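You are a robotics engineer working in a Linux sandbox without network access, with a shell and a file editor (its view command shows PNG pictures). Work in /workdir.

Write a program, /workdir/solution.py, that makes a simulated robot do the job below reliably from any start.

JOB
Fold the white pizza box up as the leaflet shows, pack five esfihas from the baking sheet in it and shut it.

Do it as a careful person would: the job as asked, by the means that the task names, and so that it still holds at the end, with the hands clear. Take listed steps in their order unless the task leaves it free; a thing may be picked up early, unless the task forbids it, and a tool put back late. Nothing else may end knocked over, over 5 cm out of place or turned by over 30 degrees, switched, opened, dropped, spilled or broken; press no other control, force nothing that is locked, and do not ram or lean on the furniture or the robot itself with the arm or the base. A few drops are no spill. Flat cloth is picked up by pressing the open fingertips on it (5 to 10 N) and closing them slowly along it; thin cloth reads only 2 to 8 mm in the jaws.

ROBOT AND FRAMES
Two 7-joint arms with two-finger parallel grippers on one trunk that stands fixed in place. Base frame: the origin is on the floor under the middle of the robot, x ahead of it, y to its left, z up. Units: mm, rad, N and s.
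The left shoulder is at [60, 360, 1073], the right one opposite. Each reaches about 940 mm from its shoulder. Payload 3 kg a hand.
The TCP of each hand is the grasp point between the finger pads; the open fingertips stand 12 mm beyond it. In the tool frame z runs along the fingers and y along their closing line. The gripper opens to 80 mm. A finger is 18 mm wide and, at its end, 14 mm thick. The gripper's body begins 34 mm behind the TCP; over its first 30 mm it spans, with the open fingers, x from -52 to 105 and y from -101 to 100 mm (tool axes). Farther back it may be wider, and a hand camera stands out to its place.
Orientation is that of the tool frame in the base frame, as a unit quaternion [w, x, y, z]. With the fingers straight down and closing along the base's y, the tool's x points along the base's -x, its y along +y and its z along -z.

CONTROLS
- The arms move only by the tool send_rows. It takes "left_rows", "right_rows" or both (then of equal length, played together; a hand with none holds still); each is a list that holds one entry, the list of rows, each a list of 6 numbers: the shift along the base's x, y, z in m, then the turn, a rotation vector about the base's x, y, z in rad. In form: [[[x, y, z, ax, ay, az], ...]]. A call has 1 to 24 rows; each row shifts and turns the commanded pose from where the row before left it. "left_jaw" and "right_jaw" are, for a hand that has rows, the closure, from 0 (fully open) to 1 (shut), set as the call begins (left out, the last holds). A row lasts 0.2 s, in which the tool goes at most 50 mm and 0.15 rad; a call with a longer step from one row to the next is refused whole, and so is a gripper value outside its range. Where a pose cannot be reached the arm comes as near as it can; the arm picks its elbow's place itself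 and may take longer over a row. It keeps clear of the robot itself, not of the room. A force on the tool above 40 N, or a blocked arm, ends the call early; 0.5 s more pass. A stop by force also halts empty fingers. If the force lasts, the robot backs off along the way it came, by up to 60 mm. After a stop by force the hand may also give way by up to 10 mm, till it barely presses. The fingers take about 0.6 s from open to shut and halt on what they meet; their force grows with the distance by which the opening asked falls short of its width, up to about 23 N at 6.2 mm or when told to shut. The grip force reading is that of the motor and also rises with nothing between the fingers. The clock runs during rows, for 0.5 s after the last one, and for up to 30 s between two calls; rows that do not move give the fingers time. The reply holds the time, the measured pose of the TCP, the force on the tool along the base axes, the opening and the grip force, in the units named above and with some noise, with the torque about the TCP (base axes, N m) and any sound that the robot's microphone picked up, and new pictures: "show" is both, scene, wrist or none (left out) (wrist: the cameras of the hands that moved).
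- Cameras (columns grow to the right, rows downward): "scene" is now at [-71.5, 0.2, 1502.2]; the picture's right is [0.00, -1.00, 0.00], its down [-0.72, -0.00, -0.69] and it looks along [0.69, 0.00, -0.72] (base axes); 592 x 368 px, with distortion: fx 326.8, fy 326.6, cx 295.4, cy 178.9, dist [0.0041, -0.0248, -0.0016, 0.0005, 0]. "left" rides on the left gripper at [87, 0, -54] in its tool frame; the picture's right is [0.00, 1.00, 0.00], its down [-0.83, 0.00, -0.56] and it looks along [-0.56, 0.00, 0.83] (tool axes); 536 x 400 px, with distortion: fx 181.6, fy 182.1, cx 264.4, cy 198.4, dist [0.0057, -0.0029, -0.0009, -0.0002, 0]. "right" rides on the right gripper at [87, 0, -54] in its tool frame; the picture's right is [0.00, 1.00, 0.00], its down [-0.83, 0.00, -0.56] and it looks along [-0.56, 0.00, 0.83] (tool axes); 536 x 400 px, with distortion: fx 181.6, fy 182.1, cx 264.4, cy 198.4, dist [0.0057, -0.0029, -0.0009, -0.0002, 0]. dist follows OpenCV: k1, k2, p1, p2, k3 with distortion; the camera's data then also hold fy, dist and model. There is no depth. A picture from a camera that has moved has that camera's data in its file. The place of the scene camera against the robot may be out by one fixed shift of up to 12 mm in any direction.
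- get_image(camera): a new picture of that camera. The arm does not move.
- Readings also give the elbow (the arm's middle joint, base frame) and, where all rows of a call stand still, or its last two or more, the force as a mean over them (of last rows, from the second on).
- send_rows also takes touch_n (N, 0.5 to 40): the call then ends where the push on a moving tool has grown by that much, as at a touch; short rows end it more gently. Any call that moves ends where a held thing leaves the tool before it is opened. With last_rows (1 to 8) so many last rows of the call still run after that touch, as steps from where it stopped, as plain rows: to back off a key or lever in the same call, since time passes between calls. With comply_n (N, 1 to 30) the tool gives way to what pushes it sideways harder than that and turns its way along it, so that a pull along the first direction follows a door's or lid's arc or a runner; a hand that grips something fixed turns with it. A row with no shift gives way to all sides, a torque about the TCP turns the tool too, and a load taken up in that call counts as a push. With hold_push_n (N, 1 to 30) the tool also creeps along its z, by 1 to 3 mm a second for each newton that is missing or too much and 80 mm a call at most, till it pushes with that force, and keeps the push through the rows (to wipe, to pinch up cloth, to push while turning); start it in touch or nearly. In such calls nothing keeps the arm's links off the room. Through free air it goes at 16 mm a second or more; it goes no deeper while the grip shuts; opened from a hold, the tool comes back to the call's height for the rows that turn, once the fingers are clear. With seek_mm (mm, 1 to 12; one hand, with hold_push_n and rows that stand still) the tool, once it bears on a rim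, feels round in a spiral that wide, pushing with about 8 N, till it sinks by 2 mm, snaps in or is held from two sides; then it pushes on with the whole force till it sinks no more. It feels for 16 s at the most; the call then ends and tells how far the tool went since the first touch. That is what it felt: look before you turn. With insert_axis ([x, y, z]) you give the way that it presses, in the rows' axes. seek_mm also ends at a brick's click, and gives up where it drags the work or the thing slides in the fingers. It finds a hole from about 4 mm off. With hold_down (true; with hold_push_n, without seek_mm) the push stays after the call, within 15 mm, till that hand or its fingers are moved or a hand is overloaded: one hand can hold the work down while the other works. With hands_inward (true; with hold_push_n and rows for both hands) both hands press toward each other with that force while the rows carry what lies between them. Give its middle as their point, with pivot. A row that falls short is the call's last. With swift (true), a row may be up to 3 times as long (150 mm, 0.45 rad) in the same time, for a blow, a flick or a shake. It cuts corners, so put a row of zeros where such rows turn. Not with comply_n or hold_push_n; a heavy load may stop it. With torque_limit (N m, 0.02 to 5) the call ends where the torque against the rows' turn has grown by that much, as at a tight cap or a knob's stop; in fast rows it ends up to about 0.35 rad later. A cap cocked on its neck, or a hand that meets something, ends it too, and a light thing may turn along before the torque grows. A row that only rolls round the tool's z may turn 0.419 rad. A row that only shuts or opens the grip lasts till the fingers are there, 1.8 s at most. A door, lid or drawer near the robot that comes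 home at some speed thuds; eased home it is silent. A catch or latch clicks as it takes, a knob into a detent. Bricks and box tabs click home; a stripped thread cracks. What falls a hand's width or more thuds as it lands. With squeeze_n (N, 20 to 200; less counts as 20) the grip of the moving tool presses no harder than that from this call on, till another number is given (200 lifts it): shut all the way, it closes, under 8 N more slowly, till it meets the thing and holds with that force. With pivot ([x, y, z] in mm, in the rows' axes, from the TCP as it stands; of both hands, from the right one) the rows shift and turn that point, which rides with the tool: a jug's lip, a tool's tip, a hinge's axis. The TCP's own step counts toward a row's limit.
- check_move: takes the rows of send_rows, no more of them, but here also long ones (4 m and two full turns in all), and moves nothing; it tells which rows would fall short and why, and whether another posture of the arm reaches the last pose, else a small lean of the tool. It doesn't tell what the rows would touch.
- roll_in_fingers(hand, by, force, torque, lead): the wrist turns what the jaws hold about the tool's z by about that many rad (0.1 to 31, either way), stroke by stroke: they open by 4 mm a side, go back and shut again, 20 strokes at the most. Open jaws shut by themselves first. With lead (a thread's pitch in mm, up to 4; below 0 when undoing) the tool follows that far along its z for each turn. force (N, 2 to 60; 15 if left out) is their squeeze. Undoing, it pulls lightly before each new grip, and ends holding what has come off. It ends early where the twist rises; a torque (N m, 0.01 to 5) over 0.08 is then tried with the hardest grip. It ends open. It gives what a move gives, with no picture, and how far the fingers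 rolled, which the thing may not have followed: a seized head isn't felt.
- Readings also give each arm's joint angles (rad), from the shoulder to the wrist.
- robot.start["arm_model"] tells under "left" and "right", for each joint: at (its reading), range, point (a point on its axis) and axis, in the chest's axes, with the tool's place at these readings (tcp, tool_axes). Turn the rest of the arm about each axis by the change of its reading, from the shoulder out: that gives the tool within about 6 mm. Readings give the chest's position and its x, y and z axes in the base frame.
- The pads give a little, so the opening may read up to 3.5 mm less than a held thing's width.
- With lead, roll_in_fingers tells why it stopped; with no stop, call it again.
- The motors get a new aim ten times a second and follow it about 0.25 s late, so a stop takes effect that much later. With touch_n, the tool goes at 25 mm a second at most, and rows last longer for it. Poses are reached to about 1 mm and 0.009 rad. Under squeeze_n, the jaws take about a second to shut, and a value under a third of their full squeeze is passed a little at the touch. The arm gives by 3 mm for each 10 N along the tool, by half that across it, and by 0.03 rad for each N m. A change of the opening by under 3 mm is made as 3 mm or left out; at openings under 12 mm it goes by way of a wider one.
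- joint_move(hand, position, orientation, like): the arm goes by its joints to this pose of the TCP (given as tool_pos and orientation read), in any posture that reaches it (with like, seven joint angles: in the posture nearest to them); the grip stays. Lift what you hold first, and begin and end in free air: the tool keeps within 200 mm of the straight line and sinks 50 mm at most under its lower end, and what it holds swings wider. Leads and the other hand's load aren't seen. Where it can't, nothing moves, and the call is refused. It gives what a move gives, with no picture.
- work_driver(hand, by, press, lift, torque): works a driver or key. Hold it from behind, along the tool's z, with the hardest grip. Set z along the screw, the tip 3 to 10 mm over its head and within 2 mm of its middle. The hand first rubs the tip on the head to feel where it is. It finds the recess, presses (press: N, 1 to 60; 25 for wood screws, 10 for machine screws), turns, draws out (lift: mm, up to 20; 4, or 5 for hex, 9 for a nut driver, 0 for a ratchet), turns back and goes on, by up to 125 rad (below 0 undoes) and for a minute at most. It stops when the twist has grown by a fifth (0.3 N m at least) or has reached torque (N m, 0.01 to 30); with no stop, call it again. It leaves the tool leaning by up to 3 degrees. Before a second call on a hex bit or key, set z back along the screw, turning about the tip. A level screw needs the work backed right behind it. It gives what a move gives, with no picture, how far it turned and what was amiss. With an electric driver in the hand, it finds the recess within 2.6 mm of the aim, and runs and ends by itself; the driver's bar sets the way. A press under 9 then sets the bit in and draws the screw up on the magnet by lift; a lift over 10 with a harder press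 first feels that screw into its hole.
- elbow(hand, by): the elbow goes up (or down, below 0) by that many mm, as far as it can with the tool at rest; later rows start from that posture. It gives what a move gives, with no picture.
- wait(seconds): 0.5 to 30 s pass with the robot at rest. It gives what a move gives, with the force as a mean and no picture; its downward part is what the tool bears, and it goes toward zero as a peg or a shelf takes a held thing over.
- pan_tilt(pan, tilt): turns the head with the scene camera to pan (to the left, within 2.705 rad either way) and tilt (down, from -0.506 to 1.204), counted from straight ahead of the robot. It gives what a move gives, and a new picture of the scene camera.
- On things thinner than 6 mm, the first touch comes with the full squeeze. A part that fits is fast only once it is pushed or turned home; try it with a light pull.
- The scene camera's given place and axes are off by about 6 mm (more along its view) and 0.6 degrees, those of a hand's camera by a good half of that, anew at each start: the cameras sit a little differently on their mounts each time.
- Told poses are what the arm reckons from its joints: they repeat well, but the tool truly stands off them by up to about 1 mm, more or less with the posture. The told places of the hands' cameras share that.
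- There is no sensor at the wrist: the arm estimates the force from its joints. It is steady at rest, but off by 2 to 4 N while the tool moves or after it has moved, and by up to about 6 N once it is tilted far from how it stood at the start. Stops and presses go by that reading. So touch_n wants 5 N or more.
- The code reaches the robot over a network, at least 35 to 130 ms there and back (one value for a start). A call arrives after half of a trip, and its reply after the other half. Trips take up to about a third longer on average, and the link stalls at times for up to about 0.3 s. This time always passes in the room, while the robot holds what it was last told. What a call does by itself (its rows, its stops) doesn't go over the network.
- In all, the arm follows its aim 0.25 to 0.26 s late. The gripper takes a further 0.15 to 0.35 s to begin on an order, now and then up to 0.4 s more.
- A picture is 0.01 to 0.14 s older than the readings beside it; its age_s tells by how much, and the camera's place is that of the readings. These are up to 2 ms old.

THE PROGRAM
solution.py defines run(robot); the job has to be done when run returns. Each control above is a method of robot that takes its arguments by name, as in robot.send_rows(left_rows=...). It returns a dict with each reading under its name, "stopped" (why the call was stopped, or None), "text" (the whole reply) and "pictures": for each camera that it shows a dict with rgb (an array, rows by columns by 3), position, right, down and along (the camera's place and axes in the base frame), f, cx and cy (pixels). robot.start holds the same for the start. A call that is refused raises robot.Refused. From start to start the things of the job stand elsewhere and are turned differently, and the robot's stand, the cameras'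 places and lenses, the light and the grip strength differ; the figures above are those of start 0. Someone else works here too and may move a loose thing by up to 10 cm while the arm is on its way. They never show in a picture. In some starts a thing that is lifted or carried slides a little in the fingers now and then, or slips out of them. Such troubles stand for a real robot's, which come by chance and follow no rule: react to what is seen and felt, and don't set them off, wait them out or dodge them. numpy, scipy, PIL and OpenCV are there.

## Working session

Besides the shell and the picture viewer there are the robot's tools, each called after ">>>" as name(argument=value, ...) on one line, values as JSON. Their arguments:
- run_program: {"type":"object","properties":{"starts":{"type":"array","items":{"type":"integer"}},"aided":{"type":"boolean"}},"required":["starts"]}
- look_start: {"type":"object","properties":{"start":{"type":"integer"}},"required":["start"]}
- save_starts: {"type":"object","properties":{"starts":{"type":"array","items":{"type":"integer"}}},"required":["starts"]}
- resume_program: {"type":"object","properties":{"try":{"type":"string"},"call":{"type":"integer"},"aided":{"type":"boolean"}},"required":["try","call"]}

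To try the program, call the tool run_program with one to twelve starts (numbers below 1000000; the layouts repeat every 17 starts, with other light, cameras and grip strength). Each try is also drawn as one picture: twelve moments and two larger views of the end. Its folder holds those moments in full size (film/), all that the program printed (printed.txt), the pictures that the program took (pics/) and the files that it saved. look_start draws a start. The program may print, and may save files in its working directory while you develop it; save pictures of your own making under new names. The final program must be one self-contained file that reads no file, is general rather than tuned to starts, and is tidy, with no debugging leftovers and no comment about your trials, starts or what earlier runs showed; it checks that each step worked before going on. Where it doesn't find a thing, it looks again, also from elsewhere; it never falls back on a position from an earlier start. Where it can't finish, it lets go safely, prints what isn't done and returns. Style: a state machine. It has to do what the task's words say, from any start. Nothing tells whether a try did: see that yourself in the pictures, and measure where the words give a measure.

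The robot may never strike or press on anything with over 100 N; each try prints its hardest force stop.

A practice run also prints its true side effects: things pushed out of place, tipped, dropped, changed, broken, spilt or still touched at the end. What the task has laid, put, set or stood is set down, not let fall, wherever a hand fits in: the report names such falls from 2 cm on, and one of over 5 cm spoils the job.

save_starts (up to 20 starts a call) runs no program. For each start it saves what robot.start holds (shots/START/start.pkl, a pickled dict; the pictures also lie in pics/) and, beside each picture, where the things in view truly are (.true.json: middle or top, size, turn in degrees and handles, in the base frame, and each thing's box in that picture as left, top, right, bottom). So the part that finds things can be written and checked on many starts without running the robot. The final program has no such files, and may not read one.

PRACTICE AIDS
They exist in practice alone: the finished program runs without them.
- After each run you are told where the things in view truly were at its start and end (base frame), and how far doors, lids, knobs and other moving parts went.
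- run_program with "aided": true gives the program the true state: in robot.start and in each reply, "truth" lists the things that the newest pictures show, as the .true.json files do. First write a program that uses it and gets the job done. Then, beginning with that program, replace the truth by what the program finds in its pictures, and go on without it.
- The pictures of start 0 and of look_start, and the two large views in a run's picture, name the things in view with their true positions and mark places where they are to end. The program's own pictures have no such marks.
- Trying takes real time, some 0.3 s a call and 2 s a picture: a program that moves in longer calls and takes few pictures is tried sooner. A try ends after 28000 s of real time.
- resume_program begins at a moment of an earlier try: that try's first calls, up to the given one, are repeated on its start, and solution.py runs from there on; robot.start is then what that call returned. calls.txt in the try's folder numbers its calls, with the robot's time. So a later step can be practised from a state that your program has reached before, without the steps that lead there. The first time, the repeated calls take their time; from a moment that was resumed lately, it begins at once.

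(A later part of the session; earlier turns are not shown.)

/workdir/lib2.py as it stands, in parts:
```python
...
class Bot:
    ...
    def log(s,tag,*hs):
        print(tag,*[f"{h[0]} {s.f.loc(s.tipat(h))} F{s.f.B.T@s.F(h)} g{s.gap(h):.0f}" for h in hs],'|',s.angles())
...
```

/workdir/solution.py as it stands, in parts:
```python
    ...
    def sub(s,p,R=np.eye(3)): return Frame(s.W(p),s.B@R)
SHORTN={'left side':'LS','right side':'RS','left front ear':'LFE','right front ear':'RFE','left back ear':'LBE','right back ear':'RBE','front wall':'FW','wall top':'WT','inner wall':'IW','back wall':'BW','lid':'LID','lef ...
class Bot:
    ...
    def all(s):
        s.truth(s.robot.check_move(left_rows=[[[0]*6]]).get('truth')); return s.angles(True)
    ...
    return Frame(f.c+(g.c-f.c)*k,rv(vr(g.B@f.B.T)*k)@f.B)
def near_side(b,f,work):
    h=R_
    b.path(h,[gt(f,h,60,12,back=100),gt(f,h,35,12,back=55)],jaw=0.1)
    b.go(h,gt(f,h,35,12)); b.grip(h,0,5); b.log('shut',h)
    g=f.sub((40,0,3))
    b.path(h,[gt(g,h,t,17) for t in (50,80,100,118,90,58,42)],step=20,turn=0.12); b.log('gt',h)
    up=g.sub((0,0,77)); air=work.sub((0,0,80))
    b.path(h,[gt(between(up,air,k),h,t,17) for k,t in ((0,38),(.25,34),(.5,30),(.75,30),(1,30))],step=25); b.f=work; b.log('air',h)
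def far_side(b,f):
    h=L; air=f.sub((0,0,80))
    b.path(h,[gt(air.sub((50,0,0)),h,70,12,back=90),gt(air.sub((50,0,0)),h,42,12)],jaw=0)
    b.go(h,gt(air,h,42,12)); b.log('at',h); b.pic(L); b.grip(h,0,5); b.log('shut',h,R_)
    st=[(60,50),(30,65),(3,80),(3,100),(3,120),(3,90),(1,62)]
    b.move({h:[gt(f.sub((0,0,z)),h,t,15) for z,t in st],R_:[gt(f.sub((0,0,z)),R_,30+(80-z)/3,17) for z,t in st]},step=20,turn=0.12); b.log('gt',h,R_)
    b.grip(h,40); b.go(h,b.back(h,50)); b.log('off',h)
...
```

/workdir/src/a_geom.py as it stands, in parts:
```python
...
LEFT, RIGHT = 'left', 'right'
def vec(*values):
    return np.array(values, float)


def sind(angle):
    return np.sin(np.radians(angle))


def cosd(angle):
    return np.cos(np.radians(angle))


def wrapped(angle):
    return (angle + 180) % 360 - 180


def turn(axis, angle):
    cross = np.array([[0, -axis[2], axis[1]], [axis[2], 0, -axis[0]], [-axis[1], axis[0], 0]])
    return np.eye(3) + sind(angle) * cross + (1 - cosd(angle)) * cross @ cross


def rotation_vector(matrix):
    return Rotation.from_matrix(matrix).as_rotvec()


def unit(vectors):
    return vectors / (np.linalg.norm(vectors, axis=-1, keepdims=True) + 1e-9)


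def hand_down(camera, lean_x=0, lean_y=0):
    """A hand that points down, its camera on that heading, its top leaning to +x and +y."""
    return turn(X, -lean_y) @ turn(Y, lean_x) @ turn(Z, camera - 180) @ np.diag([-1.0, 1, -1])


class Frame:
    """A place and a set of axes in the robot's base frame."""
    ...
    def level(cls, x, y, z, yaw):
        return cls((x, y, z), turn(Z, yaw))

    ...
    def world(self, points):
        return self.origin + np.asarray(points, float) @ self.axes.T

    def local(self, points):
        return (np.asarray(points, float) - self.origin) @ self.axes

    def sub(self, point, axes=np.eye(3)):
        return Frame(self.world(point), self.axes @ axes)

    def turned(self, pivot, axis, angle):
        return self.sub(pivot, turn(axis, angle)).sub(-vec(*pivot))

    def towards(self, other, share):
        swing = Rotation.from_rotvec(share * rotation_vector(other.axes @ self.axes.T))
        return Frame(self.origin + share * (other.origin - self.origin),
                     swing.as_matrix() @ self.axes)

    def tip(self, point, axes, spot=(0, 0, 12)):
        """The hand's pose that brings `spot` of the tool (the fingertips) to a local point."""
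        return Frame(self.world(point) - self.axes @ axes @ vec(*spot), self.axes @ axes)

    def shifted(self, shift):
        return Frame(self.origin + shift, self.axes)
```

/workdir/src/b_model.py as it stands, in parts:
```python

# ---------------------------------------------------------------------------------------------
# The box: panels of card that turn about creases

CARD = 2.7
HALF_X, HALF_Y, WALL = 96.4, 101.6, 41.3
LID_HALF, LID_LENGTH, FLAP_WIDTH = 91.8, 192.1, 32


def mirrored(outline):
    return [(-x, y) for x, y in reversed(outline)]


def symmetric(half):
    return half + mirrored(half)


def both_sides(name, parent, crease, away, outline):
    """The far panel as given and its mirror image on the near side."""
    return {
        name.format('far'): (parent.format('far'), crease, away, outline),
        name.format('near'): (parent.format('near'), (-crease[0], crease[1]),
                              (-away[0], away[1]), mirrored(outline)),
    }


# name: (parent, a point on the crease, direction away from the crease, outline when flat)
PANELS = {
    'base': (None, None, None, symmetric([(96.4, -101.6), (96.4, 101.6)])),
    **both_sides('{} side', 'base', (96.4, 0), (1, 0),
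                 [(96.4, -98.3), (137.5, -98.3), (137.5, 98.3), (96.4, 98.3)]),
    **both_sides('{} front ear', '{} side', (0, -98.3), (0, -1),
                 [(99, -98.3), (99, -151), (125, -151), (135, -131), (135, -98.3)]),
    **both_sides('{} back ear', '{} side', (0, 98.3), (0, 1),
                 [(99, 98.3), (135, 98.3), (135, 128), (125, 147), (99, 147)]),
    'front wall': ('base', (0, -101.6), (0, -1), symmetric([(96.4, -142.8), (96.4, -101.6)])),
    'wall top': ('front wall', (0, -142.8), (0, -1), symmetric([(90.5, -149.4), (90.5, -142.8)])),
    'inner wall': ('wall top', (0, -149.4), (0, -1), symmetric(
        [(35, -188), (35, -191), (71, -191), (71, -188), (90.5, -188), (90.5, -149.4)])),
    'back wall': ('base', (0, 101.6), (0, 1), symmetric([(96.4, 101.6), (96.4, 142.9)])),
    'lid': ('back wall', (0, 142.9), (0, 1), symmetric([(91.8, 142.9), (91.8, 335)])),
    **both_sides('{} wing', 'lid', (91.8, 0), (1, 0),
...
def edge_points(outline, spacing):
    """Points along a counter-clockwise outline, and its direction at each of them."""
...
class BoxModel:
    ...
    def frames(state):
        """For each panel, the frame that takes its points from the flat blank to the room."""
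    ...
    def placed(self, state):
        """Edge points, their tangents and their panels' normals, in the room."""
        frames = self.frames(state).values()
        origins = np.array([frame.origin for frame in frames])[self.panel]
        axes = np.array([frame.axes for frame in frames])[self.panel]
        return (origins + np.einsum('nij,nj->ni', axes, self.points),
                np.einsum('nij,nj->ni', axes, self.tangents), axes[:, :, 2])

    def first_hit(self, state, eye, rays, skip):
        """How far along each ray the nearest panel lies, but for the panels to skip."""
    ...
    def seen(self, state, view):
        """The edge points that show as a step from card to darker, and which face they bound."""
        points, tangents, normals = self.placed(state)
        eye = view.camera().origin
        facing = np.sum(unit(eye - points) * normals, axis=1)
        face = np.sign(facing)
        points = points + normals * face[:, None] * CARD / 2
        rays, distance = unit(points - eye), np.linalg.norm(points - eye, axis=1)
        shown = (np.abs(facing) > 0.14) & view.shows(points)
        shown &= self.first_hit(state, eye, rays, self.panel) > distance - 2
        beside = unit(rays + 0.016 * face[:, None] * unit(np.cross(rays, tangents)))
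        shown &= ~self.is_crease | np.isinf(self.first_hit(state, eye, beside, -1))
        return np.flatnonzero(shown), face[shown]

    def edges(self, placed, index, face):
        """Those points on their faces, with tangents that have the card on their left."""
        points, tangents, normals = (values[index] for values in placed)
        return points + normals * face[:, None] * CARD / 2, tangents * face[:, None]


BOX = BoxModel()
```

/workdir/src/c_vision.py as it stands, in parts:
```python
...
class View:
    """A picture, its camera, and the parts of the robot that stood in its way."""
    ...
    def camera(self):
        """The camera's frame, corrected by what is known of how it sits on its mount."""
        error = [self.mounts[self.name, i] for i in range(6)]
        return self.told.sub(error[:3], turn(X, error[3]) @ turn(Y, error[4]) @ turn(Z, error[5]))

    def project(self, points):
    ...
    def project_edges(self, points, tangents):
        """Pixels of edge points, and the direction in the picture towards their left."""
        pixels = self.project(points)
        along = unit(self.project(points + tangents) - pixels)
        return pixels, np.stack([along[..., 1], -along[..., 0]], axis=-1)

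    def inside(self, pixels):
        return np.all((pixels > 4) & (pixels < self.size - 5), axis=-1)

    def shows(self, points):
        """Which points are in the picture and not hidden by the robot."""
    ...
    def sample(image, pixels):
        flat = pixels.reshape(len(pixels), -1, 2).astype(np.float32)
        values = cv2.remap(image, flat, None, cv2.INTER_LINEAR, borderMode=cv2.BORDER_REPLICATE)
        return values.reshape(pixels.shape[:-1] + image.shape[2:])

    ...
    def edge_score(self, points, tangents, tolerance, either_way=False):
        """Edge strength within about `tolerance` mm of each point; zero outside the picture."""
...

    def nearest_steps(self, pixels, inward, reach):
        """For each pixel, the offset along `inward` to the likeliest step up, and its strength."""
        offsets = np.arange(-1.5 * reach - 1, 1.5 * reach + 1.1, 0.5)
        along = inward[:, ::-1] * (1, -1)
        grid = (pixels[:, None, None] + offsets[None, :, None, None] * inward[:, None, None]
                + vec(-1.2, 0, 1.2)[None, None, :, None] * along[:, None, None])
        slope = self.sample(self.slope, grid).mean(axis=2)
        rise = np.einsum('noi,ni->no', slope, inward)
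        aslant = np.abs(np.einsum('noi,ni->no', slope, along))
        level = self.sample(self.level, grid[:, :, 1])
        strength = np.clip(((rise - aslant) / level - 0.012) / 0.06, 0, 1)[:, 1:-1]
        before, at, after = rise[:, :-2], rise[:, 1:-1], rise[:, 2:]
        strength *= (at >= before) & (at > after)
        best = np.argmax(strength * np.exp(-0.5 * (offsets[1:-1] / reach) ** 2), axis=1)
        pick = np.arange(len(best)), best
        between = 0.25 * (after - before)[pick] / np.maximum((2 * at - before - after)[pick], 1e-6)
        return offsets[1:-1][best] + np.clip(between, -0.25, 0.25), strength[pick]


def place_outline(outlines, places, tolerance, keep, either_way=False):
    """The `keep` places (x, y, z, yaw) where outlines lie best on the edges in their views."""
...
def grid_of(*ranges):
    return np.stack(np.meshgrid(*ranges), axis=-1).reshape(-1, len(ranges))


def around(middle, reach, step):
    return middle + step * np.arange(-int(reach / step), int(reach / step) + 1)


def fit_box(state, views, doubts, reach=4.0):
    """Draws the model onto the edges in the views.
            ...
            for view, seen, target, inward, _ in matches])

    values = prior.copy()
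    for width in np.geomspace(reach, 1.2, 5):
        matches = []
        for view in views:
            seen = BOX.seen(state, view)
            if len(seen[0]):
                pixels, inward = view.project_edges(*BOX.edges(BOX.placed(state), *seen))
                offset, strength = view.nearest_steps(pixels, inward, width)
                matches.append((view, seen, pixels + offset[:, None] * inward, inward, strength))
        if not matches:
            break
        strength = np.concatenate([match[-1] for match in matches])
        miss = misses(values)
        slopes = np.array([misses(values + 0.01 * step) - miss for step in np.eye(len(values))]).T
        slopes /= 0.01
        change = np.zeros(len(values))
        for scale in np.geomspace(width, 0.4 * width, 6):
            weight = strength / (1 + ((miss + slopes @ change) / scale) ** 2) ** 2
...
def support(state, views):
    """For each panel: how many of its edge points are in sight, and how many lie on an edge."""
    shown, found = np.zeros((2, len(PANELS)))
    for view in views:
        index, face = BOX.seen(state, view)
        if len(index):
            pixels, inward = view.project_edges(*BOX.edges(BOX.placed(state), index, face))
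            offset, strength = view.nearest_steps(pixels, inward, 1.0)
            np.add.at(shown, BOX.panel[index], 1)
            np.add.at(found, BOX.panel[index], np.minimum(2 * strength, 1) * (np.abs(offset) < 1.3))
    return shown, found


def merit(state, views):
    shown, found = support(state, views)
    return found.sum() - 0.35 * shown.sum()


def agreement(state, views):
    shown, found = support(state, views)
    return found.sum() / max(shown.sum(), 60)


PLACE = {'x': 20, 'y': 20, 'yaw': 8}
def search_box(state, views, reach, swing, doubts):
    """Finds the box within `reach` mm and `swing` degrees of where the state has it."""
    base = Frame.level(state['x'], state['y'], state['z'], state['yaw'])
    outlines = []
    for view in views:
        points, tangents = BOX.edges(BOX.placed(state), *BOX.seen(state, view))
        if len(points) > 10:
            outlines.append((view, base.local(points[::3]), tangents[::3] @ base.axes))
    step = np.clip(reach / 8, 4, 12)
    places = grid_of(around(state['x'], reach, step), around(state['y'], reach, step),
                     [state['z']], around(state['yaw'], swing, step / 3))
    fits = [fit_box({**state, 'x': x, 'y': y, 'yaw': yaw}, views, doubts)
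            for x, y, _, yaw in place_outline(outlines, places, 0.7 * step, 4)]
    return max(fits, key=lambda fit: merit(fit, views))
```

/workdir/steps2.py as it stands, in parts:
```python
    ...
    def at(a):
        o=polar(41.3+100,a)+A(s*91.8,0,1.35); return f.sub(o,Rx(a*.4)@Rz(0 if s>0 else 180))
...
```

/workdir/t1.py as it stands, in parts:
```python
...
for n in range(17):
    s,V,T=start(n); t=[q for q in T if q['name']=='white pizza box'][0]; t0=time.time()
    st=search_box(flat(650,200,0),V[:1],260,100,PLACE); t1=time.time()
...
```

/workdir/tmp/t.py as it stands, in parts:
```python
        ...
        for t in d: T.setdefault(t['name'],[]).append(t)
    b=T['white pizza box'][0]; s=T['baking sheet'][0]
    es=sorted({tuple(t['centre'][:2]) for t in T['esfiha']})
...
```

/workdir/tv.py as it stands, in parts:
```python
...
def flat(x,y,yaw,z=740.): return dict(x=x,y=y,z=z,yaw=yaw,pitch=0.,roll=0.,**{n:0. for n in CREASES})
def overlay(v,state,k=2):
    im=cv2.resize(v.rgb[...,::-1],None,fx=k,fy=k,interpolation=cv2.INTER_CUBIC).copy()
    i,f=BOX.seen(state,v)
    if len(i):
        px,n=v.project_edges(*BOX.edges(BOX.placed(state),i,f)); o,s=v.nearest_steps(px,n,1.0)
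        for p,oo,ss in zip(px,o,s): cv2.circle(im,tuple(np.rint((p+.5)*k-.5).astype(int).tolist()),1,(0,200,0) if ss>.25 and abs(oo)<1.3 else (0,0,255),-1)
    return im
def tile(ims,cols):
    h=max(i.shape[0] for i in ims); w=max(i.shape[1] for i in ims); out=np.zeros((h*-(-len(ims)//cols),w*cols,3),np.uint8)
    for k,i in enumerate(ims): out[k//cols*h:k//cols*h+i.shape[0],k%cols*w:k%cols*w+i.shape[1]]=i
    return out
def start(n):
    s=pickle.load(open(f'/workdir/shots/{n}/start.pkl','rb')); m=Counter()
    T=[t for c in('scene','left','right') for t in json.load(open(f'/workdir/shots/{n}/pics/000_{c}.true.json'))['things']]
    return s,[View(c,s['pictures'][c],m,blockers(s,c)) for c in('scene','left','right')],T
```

View /workdir/tmp/m.png

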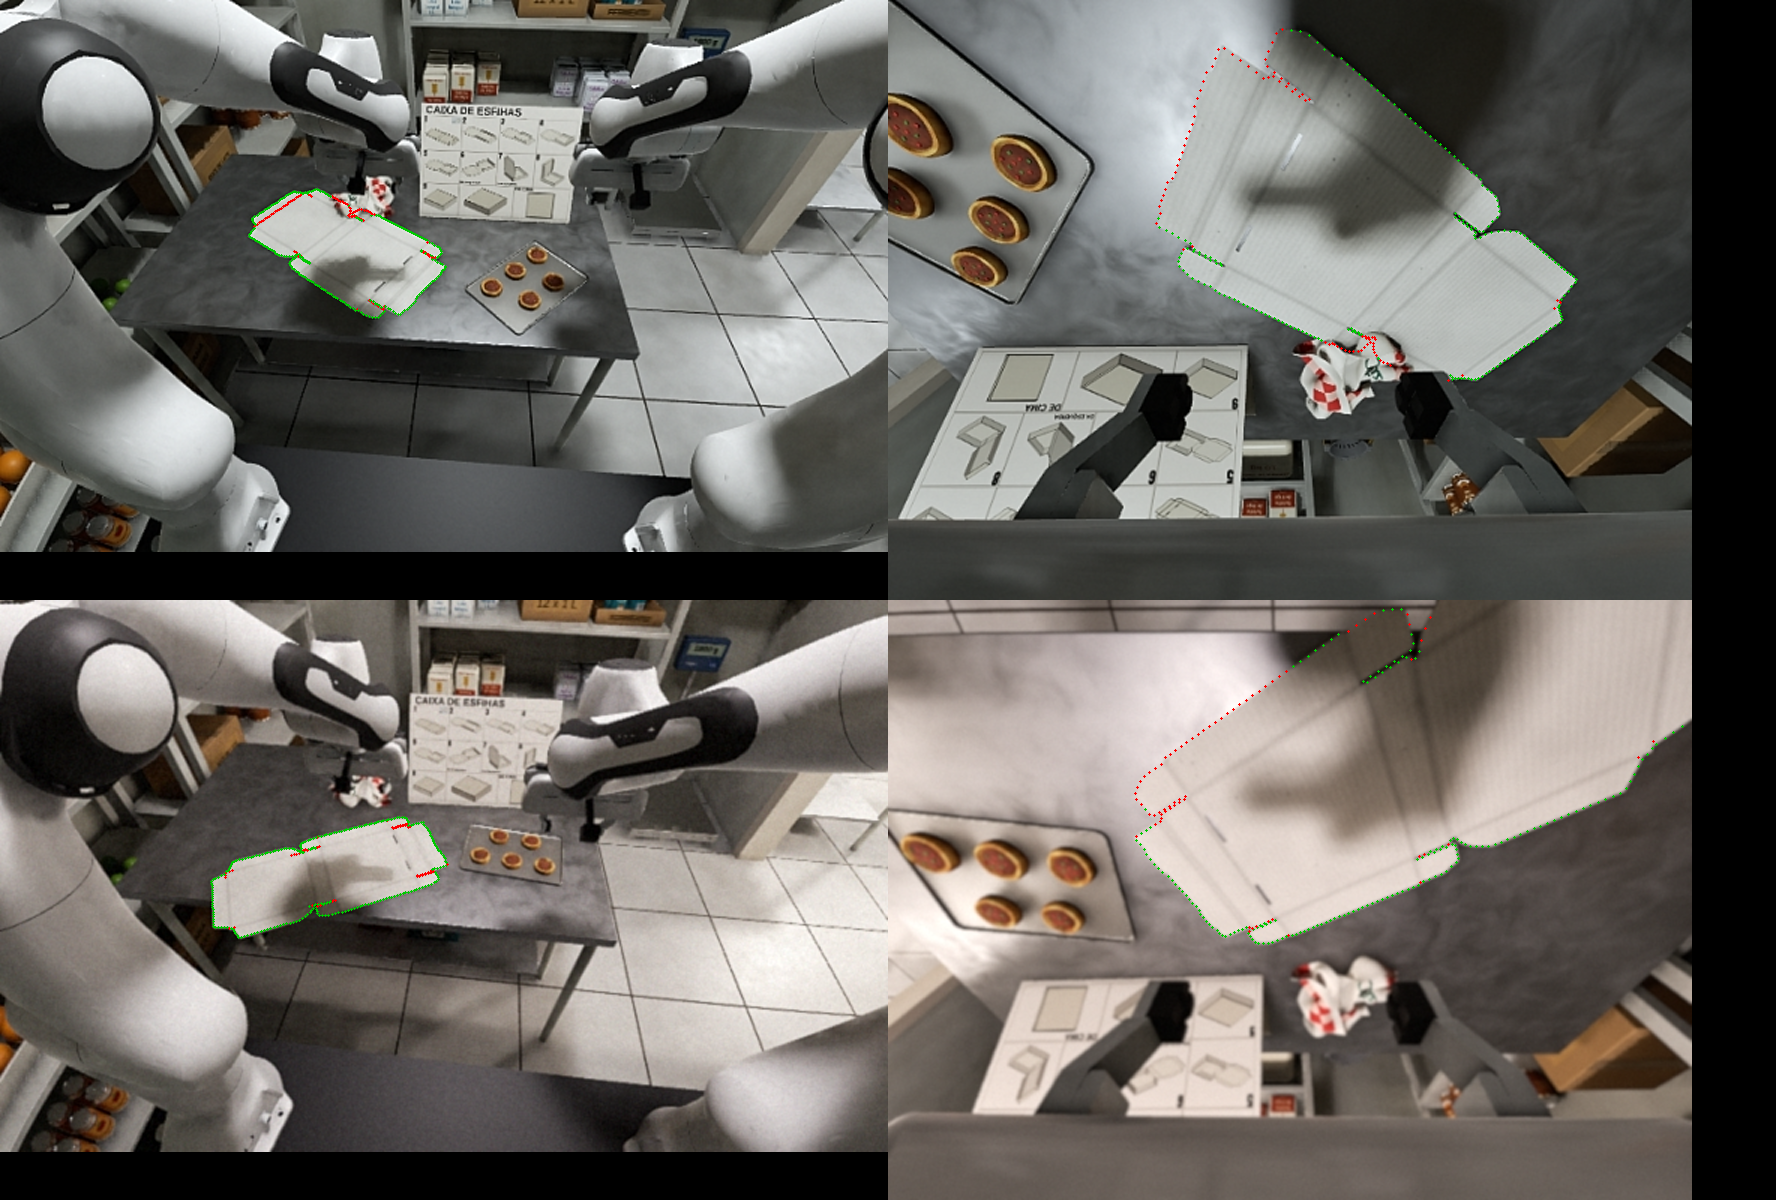

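```bash
cd /workdir; python3 - <<'E'
import re
s=open('src/b_model.py').read()
s=s.replace("""        beside = unit(rays + 0.016 * face[:, None] * unit(np.cross(rays, tangents)))
""","""        aside = np.maximum(3.5 / distance, 1.5 / view.focal[0]) * face
        beside = unit(rays + aside[:, None] * unit(np.cross(rays, tangents)))
""")
open('src/b_model.py','w').write(s)
s=open('src/c_vision.py').read()
s=s.replace("""                pixels, inward = view.project_edges(*BOX.edges(BOX.placed(state), *seen))
                offset, strength = view.nearest_steps(pixels, inward, width)
                matches.append((view, seen, pixels + offset[:, None] * inward, inward, strength))
""","""                points, tangents = BOX.edges(BOX.placed(state), *seen)
                pixels, inward = view.project_edges(points, tangents)
                offset, strength = view.nearest_steps(pixels, inward, width)
                matches.append((view, seen, pixels + offset[:, None] * inward, inward,
                                strength * view.detail(points)))
""")
s=s.replace("""            pixels, inward = view.project_edges(*BOX.edges(BOX.placed(state), index, face))
            offset, strength = view.nearest_steps(pixels, inward, 1.0)
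            np.add.at(shown, BOX.panel[index], 1)
            np.add.at(found, BOX.panel[index], np.minimum(2 * strength, 1) * (np.abs(offset) < 1.3))
""","""            points, tangents = BOX.edges(BOX.placed(state), index, face)
            offset, strength = view.nearest_steps(*view.project_edges(points, tangents), 1.0)
            on_edge = np.minimum(2 * strength, 1) * (np.abs(offset) < 1.3)
            np.add.at(shown, BOX.panel[index], view.detail(points))
            np.add.at(found, BOX.panel[index], view.detail(points) * on_edge)
""")
s=s.replace("""    def inside(self, pixels):""","""    def detail(self, points):
        \"\"\"How much points count: fully where a millimetre fills half a pixel or more.\"\"\"
        return np.minimum(2 * self.focal[0] / np.linalg.norm(points - self.told.origin, axis=-1), 1)

    def inside(self, pixels):""")
s=s.replace("""    def nearest_steps(""","""    def food(self):
        \"\"\"Two masks: where the picture has the colours of an esfiha, and where those of its crust.\"\"\"
        colour = cv2.GaussianBlur(self.rgb.astype(np.float32), (0, 0), 0.7) + 8
        colour /= np.median((colour / colour.mean(axis=2, keepdims=True)).reshape(-1, 3), axis=0)
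        red, green, blue = np.moveaxis(colour, 2, 0)
        warm = (red - blue) / (red + green + blue) > 0.14
        return np.dstack([warm, warm & (green - blue > 0.3 * (red - blue))]).astype(np.float32)

    def nearest_steps(""")
s+='''
# ---------------------------------------------------------------------------------------------
# The table, the baking sheet and the esfihas

ESFIHA_RADIUS, ESFIHA_HEIGHT = 25.5, 18
SHEET_HALF, SHEET_RIM, SHEET_FLOOR = (90, 130), 10, 4


def in_the_open(view, box, points):
    """Which points neither the robot nor the box hides."""
    eye = view.camera().origin
    nearest = BOX.first_hit(box, eye, unit(points - eye), -1)
    return view.shows(points) & (nearest > np.linalg.norm(points - eye, axis=1))


def find_table_edge(views, box, height):
    """The table's front edge, as a frame whose x points across it, over the table."""
    along = np.arange(-350, 400, 10.0)

    def score(x, yaw, tolerance):
        points = Frame.level(x, box['y'], height, yaw).world(along[:, None] * Y)
        total = 0
        for view, clear in zip(views, sights):
            on_edge = view.edge_score(points, turn(Z, yaw) @ Y, tolerance, either_way=True)
            total += np.log(0.1 + on_edge[clear].sum() / max(clear.sum(), 15))
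        return total

    line = np.c_[np.full_like(along, box['x'] - 150), box['y'] + along, np.full_like(along, height)]
    sights = [view.shows(line) for view in views]
    x, yaw = max(grid_of(np.arange(box['x'] - 400, box['x'], 4), around(0, 9, 1.5)),
                 key=lambda place: score(*place, 4))
    points = Frame.level(x, box['y'], height, yaw).world(along[:, None] * Y)
    sights = [in_the_open(view, box, points) for view in views]
    places = grid_of(around(x, 8, 1), around(yaw, 1.5, 0.5))
    scores = vec(*[score(*place, 0) for place in places])
    x, yaw = np.average(places, axis=0, weights=np.exp(4 * (scores - scores.max())))
    return Frame.level(x, box['y'], height, yaw)


def find_esfihas(views, box, height, xs, ys):
    """The middles of the esfihas that lie at about that height over the grid, clearest first."""
    cell = xs[1] - xs[0]
    points = grid_of(xs, ys, [height + 0.7 * ESFIHA_HEIGHT])
    colours, weights = np.zeros((len(ys), len(xs), 2)), np.zeros((len(ys), len(xs), 1))
    for view in views:
        steep = np.abs(unit(points - view.told.origin)[:, 2])
        weight = (in_the_open(view, box, points) * view.detail(points) ** 2 * steep ** 3)
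        weight = weight.reshape(weights.shape)
        colours += weight * view.sample(view.food(), view.project(points).reshape(colours.shape))
        weights += weight
    warm, crust = np.moveaxis(colours / (weights + 1e-3), 2, 0)
    offsets = around(0, 42, cell)
    radius = np.hypot(*np.meshgrid(offsets, offsets)) / ESFIHA_RADIUS

    def share(mask, inner, outer):
        ring = ((radius >= inner) & (radius < outer)).astype(float)
        return cv2.filter2D(mask, -1, ring / ring.sum(), borderType=cv2.BORDER_CONSTANT)

    score = (share(warm, 0, 1) - share(warm, 1.2, 1.6)) * (share(crust, 0.7, 1.05) > 0.3)
    score, found = score.ravel(), []
    while score.max() > 0.42:
        middle = points[np.argmax(score)]
        found.append(vec(middle[0], middle[1], height))
        score[np.linalg.norm(points - middle, axis=1) < 1.7 * ESFIHA_RADIUS] = 0
    return found


def centre_esfiha(view, middle):
    """Moves the middle till the outline of an esfiha there covers the colours in the picture."""
    warm = view.food()[..., 0]
    angles = np.arange(0, 360, 15)
    circle = np.c_[cosd(angles), sind(angles), 0 * angles]

    def outline(middle, radius):
        rims = np.vstack([middle + radius * circle + z * Z for z in (3, ESFIHA_HEIGHT - 3)])
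        hull = cv2.convexHull(np.rint(view.project(rims) * 16).astype(np.int32))
        return cv2.fillConvexPoly(np.zeros_like(warm), hull, 1, shift=4)

    def centroid(mask):
        moments = cv2.moments(mask)
        return vec(moments['m10'], moments['m01']) / max(moments['m00'], 1)

    for _ in range(5):
        miss = (centroid(warm * outline(middle, ESFIHA_RADIUS + 4))
                - centroid(outline(middle, ESFIHA_RADIUS)))
        slopes = view.project(middle + 9 * Z + np.array([X, Y])) - view.project(middle + 9 * Z)
        middle = middle + vec(*np.clip(np.linalg.solve(slopes.T, miss), -6, 6), 0)
    return middle


def rectangle(half_x, half_y):
    return symmetric([(half_x, -half_y), (half_x, half_y)])


def find_sheet(views, height, near):
    """The frame of the baking sheet, which lies within reach of the point `near`."""
    points, tangents = edge_points(rectangle(*SHEET_HALF), 14)
    outlines = [(view, points, tangents) for view in views]
    places = grid_of(around(near[0], 90, 6), around(near[1], 90, 6), [height + SHEET_RIM - 2],
                     np.arange(0, 180, 3.0))
    rough = place_outline(outlines, places, 5, 4, either_way=True)
    places = np.vstack([grid_of(around(x, 8, 1.5), around(y, 8, 1.5), [z], around(yaw, 3, 0.75))
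                        for x, y, z, yaw in rough])
    x, y, _, yaw = place_outline(outlines, places, 1, 1, either_way=True)[0]
    return Frame.level(x, y, height, yaw)
'''
open('src/c_vision.py','w').write(s)
E
cat > t2.py <<'E'
from tv import *
ims=[]
for n in range(17):
    s,V,T=start(n); t=[q for q in T if q['name']=='white pizza box'][0]; t0=time.time()
    st=flat(t['centre'][0]+5,t['centre'][1]-5,t['yaw'])
    D={**PLACE,**{(c,i):(6 if c=='scene' else 3.3) if i<3 else (.6 if c=='scene' else .35) for c in('scene','left','right') for i in range(6)}}
    st=fit_box(st,V,D,8)
    e=find_table_edge(V,st,740); t1=time.time()
    E=find_esfihas(V,st,744,np.arange(e.origin[0],e.origin[0]+450,3.),np.arange(-450,450,3.)); t2=time.time()
    TE=np.unique([q['centre'] for q in T if q['name']=='esfiha'],axis=0)
    er=[np.linalg.norm(TE[:,:2]-p[:2],axis=1).min() for p in E]
    sh=find_sheet(V,740,np.mean(E,axis=0)); ts=[q for q in T if q['name']=='baking sheet']
    print(n,vec(st['x']-t['centre'][0],st['y']-t['centre'][1]),'edge %.1f %.1f'%(e.origin[0],e.yaw),len(E),np.array(er),'sheet',(sh.origin-ts[0]['centre'])[:2] if ts else sh.origin,'%.1f'%((sh.yaw-(ts[0]['yaw'] if ts else 0)+90)%180-90),'t %.1f %.1f %.1f'%(t1-t0,t2-t1,time.time()-t2))
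    if n in(3,4,7,15):
        v=V[0]; im=overlay(v,st,1.5)
        for p in v.project(np.vstack([e.world(np.arange(-600,600,20)[:,None]*Y),sh.world(edge_points(rectangle(90,130),15)[0]+8*Z),np.array(E)+12*Z])): cv2.circle(im,tuple(np.rint((p+.5)*1.5-.5).astype(int).tolist()),1,(255,255,0),-1)
        ims.append(im)
cv2.imwrite('tmp/m.png',tile(ims,2))
E
python3 t2.py
```

```text
0 [-0.9 -4. ] edge 458.6 -0.1 5 [3.1 6.2 4.8 2.6 2.5] sheet [-3.2 -5. ] 0.0 t 6.0 0.6 6.4
1 [-3.5  1.4] edge 609.3 -5.4 2 [6.5 1.6] sheet [-7.7 10. ] 0.0 t 6.0 0.4 5.2
2 [-2.5 -2.8] edge 457.4 0.4 5 [6.  4.6 3.6 3.3 2.6] sheet [-6.5 -6.1] -0.5 t 4.8 0.4 5.0
3 [-7.  -1.7] edge 402.4 0.0 5 [6.6 8.6 6.  7.6 7.6] sheet [-10.6  -6.7] 0.3 t 4.6 0.5 4.2
4 [-1.5 -2.5] edge 408.3 -0.1 5 [5.7 7.9 6.2 5.1 4.1] sheet [-5.8 -3.7] 0.2 t 4.4 0.4 4.3
5 [-2.6 -4. ] edge 457.0 0.3 5 [5.8 5.9 2.3 3.2 2.9] sheet [-10.3  -4.1] 0.5 t 4.1 0.4 4.2
6 [-6.2 -5.1] edge 452.3 0.0 5 [6.9 4.8 7.8 6.2 6. ] sheet [-9.7 -6.3] -1.0 t 3.7 0.4 4.3
7 [ 3.9 -2.8] edge 463.7 -0.0 5 [1.7 1.7 0.7 1.9 2.5] sheet [709.1 -98.1 740. ] -6.8 t 3.6 0.4 4.5
8 [-2.  -6.1] edge 458.2 0.0 5 [5.5 5.5 6.2 4.1 2.7] sheet [-4.8 -7.7] 0.8 t 4.3 0.4 5.7
9 [-3.3 -4.4] edge 406.3 0.1 5 [5.7 4.3 7.1 6.9 6.6] sheet [-0.9 -4.9] -0.2 t 4.4 0.4 5.4
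10 [-0.6 -1.7] edge 456.7 0.2 5 [2.4 1.6 3.9 2.5 3.3] sheet [-4.6 -6.7] 1.8 t 5.8 0.4 5.1
11 [-2.3 -0.7] edge 459.1 -0.2 5 [8.  7.  5.3 4.1 6.7] sheet [-9.7 -2.3] -0.5 t 4.9 0.5 5.1
12 [-5.3 -4.1] edge 453.3 0.4 5 [5.1 4.8 5.6 6.  5.6] sheet [-2.1  0.9] -0.2 t 4.7 0.6 5.8
13 [ 3.  -3.2] edge 412.9 -0.2 5 [3.2 2.4 3.1 1.3 2. ] sheet [-2.5 -4.5] -0.5 t 5.9 0.8 7.2
14 [-1.4 -2.2] edge 458.8 0.5 5 [1.6 3.2 1.  2.  2.7] sheet [-4.7 -3.8] 0.8 t 7.2 0.7 5.8
15 [-1.1 -1.2] edge 523.0 5.9 4 [3.6 2.3 1.4 2.2] sheet [570.3 -96.8 740. ] 65.2 t 6.9 0.6 6.5
16 [-0.4 -2. ] edge 457.7 -0.0 5 [4.6 4.  2.5 4.2 4.2] sheet [ 1.  -1.4] 0.0 t 6.0 0.5 4.7
```

View /workdir/tmp/m.png

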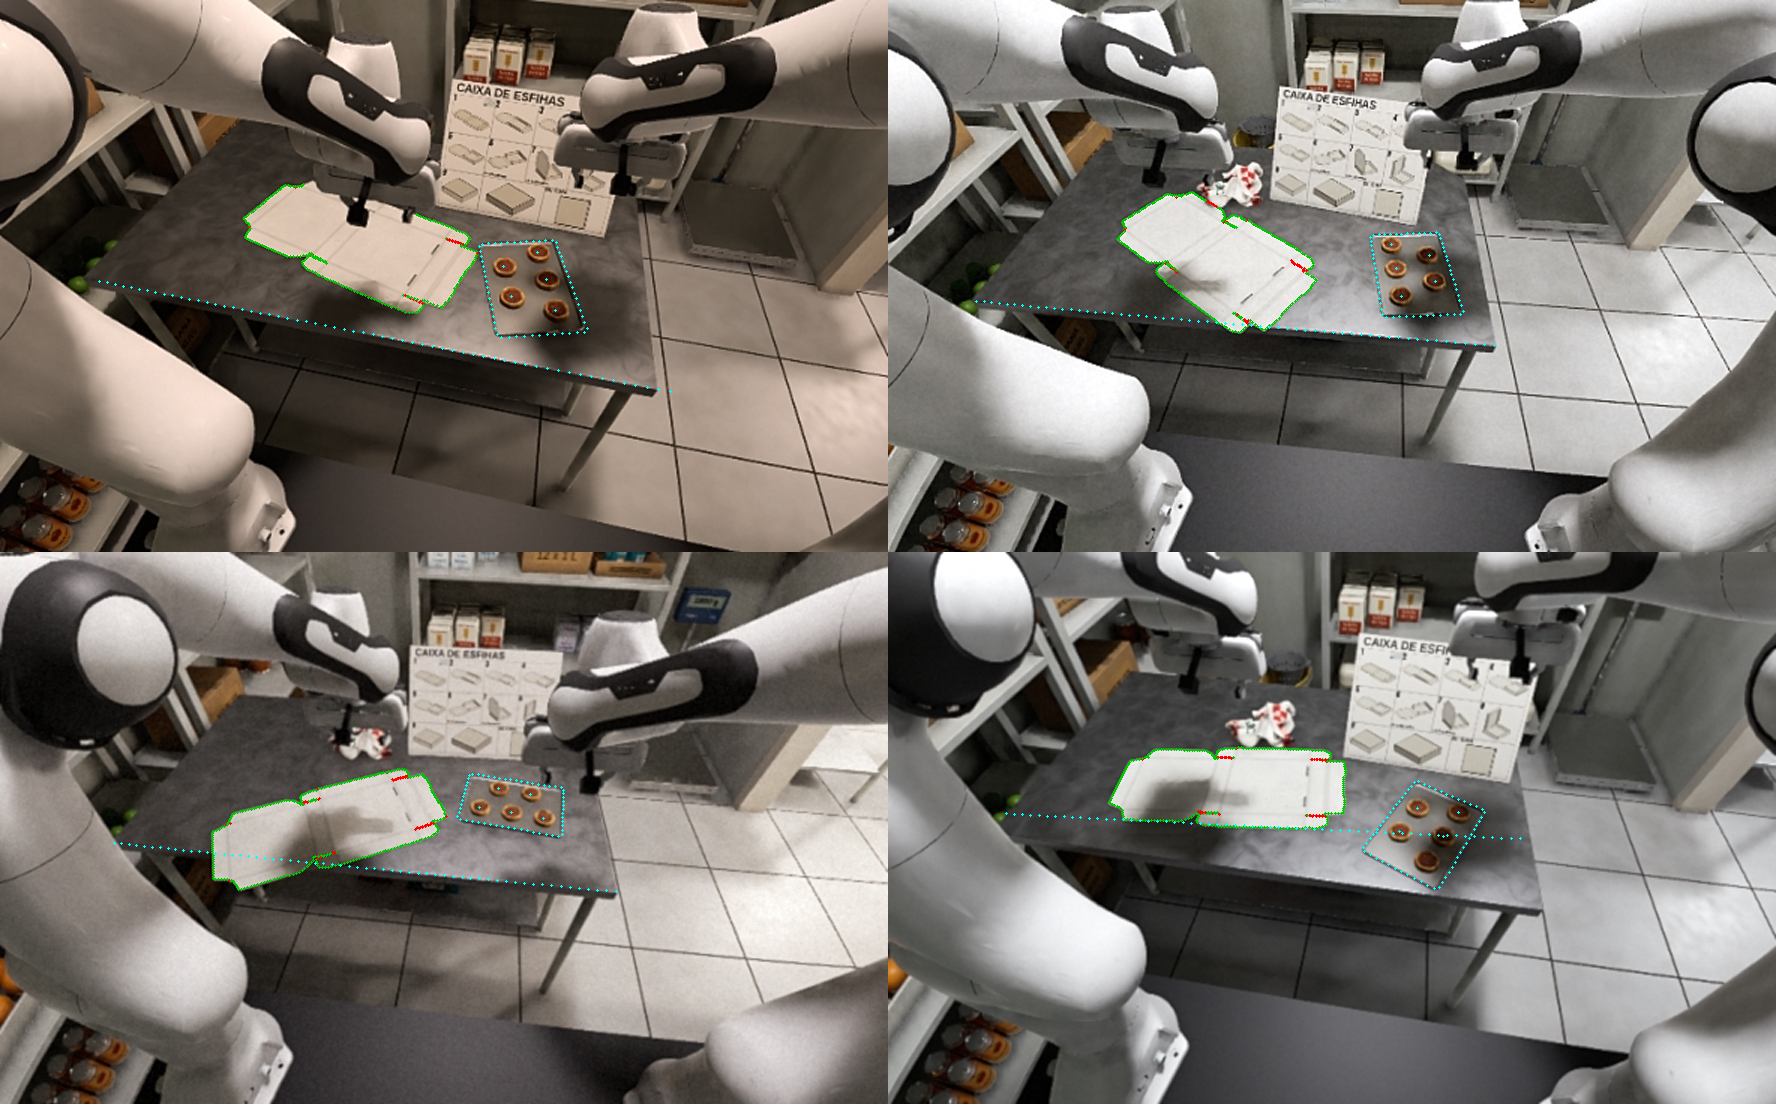

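```bash
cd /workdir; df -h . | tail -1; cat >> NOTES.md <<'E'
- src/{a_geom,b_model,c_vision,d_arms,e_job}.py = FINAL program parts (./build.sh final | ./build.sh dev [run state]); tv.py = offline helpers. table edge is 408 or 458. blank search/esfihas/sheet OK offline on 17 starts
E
cat > src/d_arms.py <<'E'

# ---------------------------------------------------------------------------------------------
# The arms

FINGER, FULL_GAP = 13.3, 80
SHOULDER = {LEFT: vec(60, 360, 1073), RIGHT: vec(60, -360, 1073)}
MID_HEADING = {LEFT: 126, RIGHT: 248}


class Setback(Exception):
    """A step did not go as planned."""


class Arms:
    """Moves the hands through poses of their TCPs, and takes pictures."""

    def __init__(self, robot):
        self.robot, self.readings, self.mounts = robot, dict(robot.start), Counter()
        self.aim = {hand: self.pose(hand) for hand in SHOULDER}
        self.clicks = 0

    def pose(self, hand):
        w, x, y, z = self.readings[hand + '_orientation']
        return Frame(self.readings[hand + '_tool_pos'], Rotation.from_quat([x, y, z, w]).as_matrix())

    def fingertips(self, hand):
        return self.pose(hand).world((0, 0, 12))

    def force(self, hand):
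        return vec(*self.readings[hand + '_ft_force'])

    def gap(self, hand):
        return self.readings[hand + '_finger_gap']

    def squeeze(self, hand):
        return self.readings[hand + '_gripper_force']

    def sync(self, *hands):
        """Takes the measured pose for the commanded one; true only of a hand in free air."""
        for hand in hands:
            self.aim[hand] = self.pose(hand)

    def send(self, rows, gaps, options):
        """One call of send_rows. Tells whether it ran to its end."""
        arguments = {hand + '_rows': [rows[hand]] for hand in rows}
        arguments.update({hand + '_jaw': 1 - gap / FULL_GAP
                          for hand, gap in gaps.items() if gap is not None})
        try:
            reply = self.robot.send_rows(**arguments, **options)
        except self.robot.Refused as refusal:
            raise Setback(f'a move was refused: {refusal}')
        self.readings.update(reply)
        self.clicks += sum(line.count('click') for line in reply['text'].split('\n')
                           if line.startswith('heard'))
        if reply['stopped']:
            self.sync(*rows)
            if 'touch_n' not in options:
                raise Setback(f'a move was stopped: {reply["stopped"]}')
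        return not reply['stopped']

    def move(self, ways, gaps=None, step=45, twist=8, **options):
        """Leads each hand through its poses, by at most `step` mm and `twist` degrees a row."""
        rows = {hand: [] for hand in ways}
        for poses in zip(*ways.values()):
            legs = {hand: (pose.origin - self.aim[hand].origin,
                           rotation_vector(pose.axes @ self.aim[hand].axes.T))
                    for hand, pose in zip(ways, poses)}
            count = max(1, *[int(np.ceil(max(np.linalg.norm(shift) / step,
                                             np.degrees(np.linalg.norm(swing)) / twist)))
                             for shift, swing in legs.values()])
            for hand, (shift, swing) in legs.items():
                rows[hand] += [(np.r_[shift / 1000, swing] / count).tolist()] * count
            self.aim.update(zip(ways, poses))
        for first in range(0, len(next(iter(rows.values()))), 24):
            if not self.send({hand: rows[hand][first:first + 24] for hand in rows}, gaps or {}, options):
                return False
        for hand in ways:
            pose, aim = self.pose(hand), self.aim[hand]
            if (np.linalg.norm(pose.origin - aim.origin) > 15
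                    or np.linalg.norm(rotation_vector(pose.axes @ aim.axes.T)) > 0.12):
                self.sync(*ways)
                raise Setback(f'the {hand} hand fell short of its aim')
        return True

    def go(self, hand, *poses, gap=None, **options):
        return self.move({hand: poses}, {hand: gap}, **options)

    def shift(self, hand, shift, **options):
        return self.go(hand, self.aim[hand].shifted(shift), **options)

    def withdraw(self, hand, distance):
        self.shift(hand, -distance * self.aim[hand].axes[:, 2])
        self.sync(hand)

    def stay(self, hand, rows, gap=None, **options):
        self.send({hand: [[0] * 6] * rows}, {hand: gap}, options)

    def shut(self, hand):
        self.stay(hand, 5, gap=0)

    def open(self, hand, gap):
        self.stay(hand, 4, gap=gap)
        self.sync(hand)

    def way_to(self, hand, pose, height):
        """Poses that lead there at that height or more, the wrist turning the way that it can."""
        start, end = (frame.shifted(Z * max(height - frame.origin[2], 0))
                      for frame in (self.aim[hand], pose))
        headings = []
        for frame in (start, end):
            matrix = frame.axes @ hand_down(MID_HEADING[hand]).T
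            headings.append(np.degrees(np.arctan2(matrix[1, 0] - matrix[0, 1],
                                                  matrix[0, 0] + matrix[1, 1])))
        middle = start.towards(end, 0.5)
        if abs(headings[1] - headings[0]) > 120:
            middle.axes = hand_down(MID_HEADING[hand] + np.mean(headings))
        return [start, middle, end, pose]

    def travel(self, goals, height, gaps=None):
        """Takes hands to their goals through free air."""
        self.sync(*goals)
        self.move({hand: self.way_to(hand, pose, height) for hand, pose in goals.items()}, gaps)
        self.sync(*goals)

    def blockers(self, camera):
        """Balls (middle, radius) that fill the parts of the robot which may hide things."""
        rods = []
        for hand in SHOULDER:
            at, half = self.pose(hand).world, self.gap(hand) / 2
            rods += [(at((0, side * (half + 7), 3)), at((0, side * (half + 14), -34)), 15)
                     for side in (1, -1)]
            rods.append((at((0, -80, -66)), at((0, 80, -66)), 46))
            if hand != camera:
                wrist, elbow = at((0, 0, -215)), vec(*self.readings[hand + '_elbow'])
                rods += [(at((0, 0, -100)), wrist, 60), (at((40, 0, -70)), at((90, 0, -60)), 28),
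                         (wrist, elbow, 85), (elbow, SHOULDER[hand], 85)]
        return [(ball, radius) for start, end, radius in rods
                for ball in np.linspace(start, end, int(1.5 * np.linalg.norm(end - start) / radius) + 2)]

    def views(self, *cameras):
        return [View(camera, self.robot.get_image(camera=camera)['pictures'][camera], self.mounts,
                     self.blockers(camera)) for camera in cameras]

E
cat >> src/c_vision.py <<'E'


def clearance(outline, sheet):
    """The least distance from points in the room to the baking sheet, seen from above."""
    beyond = np.abs(sheet.local(outline)[..., :2]) - SHEET_HALF
    return np.min(np.linalg.norm(np.maximum(beyond, 0), axis=-1) + np.minimum(beyond.max(axis=-1), 0))
E
python3 - <<'E'
s=open('src/c_vision.py').read()
s=s.replace('''    return max(fits, key=lambda fit: merit(fit, views))
''','''    return max(fits, key=lambda fit: merit(fit, views))


def scan_crease(state, views, name, angles):
    """The state with that crease at the angle which suits the views best."""
    return max(({**state, name: angle} for angle in (state[name], *angles)),
               key=lambda trial: merit(trial, views))
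''')
open('src/c_vision.py','w').write(s)
E
cat > src/e_job.py <<'E'

# ---------------------------------------------------------------------------------------------
# Poses of the hands on the box

SIGN = {RIGHT: -1, LEFT: 1}
SIDE = {RIGHT: 'near', LEFT: 'far'}
AXIS = CARD / 2


def side_grip(box, hand, angle, depth):
    """A hand on its side wall, which stands at that angle; the fingertips `depth` from the crease."""
    sign = SIGN[hand]
    return box.tip((sign * (HALF_X + depth * cosd(angle)), 0, AXIS + depth * sind(angle)),
                   hand_down(90 * sign, sign * (90 - angle)))


def side_finger(box, hand, inward, up):
    """Shut fingers outside their side wall, their inner edge so far in and up from the crease."""
    sign = SIGN[hand]
    return box.tip((sign * (HALF_X + 9 - inward), -35, AXIS + up), hand_down(90 - 90 * sign))


def front_grip(box, height=15):
    """The right hand astride the double front wall."""
    return box.tip((-57, -98.3, height), hand_down(180))


def pitched(box, angle):
    return box.turned((0, -103, 0), X, angle)


def behind(radius, angle):
    """A point at that distance and elevation from the back wall's crease."""
    return vec(0, HALF_Y + radius * cosd(angle), AXIS + radius * sind(angle))


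def backhand(box, point):
    """The open left hand, leaning back, with the back of its front finger at the point."""
    return box.tip(point, hand_down(180, lean_y=48), (0, -FULL_GAP / 2 - FINGER, 12))


def flap_grip(box, lid_angle, angle, back=0):
    """The left hand on the flap, with the lid at one elevation and the flap at another."""
    point = behind(WALL + LID_LENGTH, lid_angle) + (14 + back) * vec(0, cosd(angle), sind(angle))
    return box.tip(point, hand_down(180, lean_y=90 - angle))


def wing_grip(lid, sign, angle, back=0):
    """The left hand on a wing that stands at that angle; `lid` is the frame of the flat blank's lid."""
    out = vec(sign * cosd(angle), 0, sind(angle))
    z_axis, x_axis = -cosd(20) * out - sind(20) * Y, cosd(20) * Y - sind(20) * out
    return lid.tip(vec(sign * LID_HALF, 253, AXIS) + 14 * out - back * z_axis,
                   np.c_[x_axis, np.cross(z_axis, x_axis), z_axis])


def shoehorn(box, y, z, lean):
    """The right hand before the box, the foremost corner of its fingertips at y, the lowest at z."""
    return box.tip((0, y - 6 * cosd(lean) - 3 + 3 * sind(lean), z + 6 * sind(lean) + 3 - 3 * cosd(lean)),
                   hand_down(270, lean_y=-lean))


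def astride_lid(box, lean):
    """The open left hand with one finger behind the back wall and the other on the lid."""
    return box.tip((0, 104, 28), hand_down(180, lean_y=lean), (0, FULL_GAP / 2, 12))


# ---------------------------------------------------------------------------------------------
# The job

ESFIHAS = 5
USUAL_TABLE = 740
BLANK = edge_points([(-138, -151), (-91, -191), (91, -191), (138, -151), (138, 367), (-138, 367)], 10)[0]
TRAY = edge_points([(-115, -135), (115, -135), (115, 110), (-115, 110)], 10)[0]
MOUNT_DOUBTS = {(camera, i): size * (6 if i < 3 else 0.6) for i in range(6)
                for camera, size in (('scene', 1), (LEFT, 0.55), (RIGHT, 0.55))}
SPOTS = [(44, 46), (-44, 46), (0, 2), (44, -42), (-44, -42)]


class Job:
    """A state machine: each state does one step, checks it, and returns the next state."""

    def __init__(self, robot):
        self.arms = Arms(robot)
        self.box = {'x': 650, 'y': 200, 'z': USUAL_TABLE, 'yaw': 0, 'pitch': 0, 'roll': 0,
                    **dict.fromkeys(CREASES, 0)}
        self.table = USUAL_TABLE
        self.edge = self.sheet = None
        self.calibrated = False
        self.holder, self.pressing = None, False
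        self.grip_width = 2 * ESFIHA_RADIUS - 1.5

    def run(self, state='survey'):
        while state != 'done':
            state = getattr(self, state)()

    # ----- Seeing

    @property
    def frame(self):
        return Frame.level(self.box['x'], self.box['y'], self.table, self.box['yaw'])

    def expect(self, frame=None, angles=None):
        """Notes where the box and its panels ought to be by now."""
        if frame is not None:
            self.box.update(x=frame.origin[0], y=frame.origin[1], z=frame.origin[2], yaw=frame.yaw,
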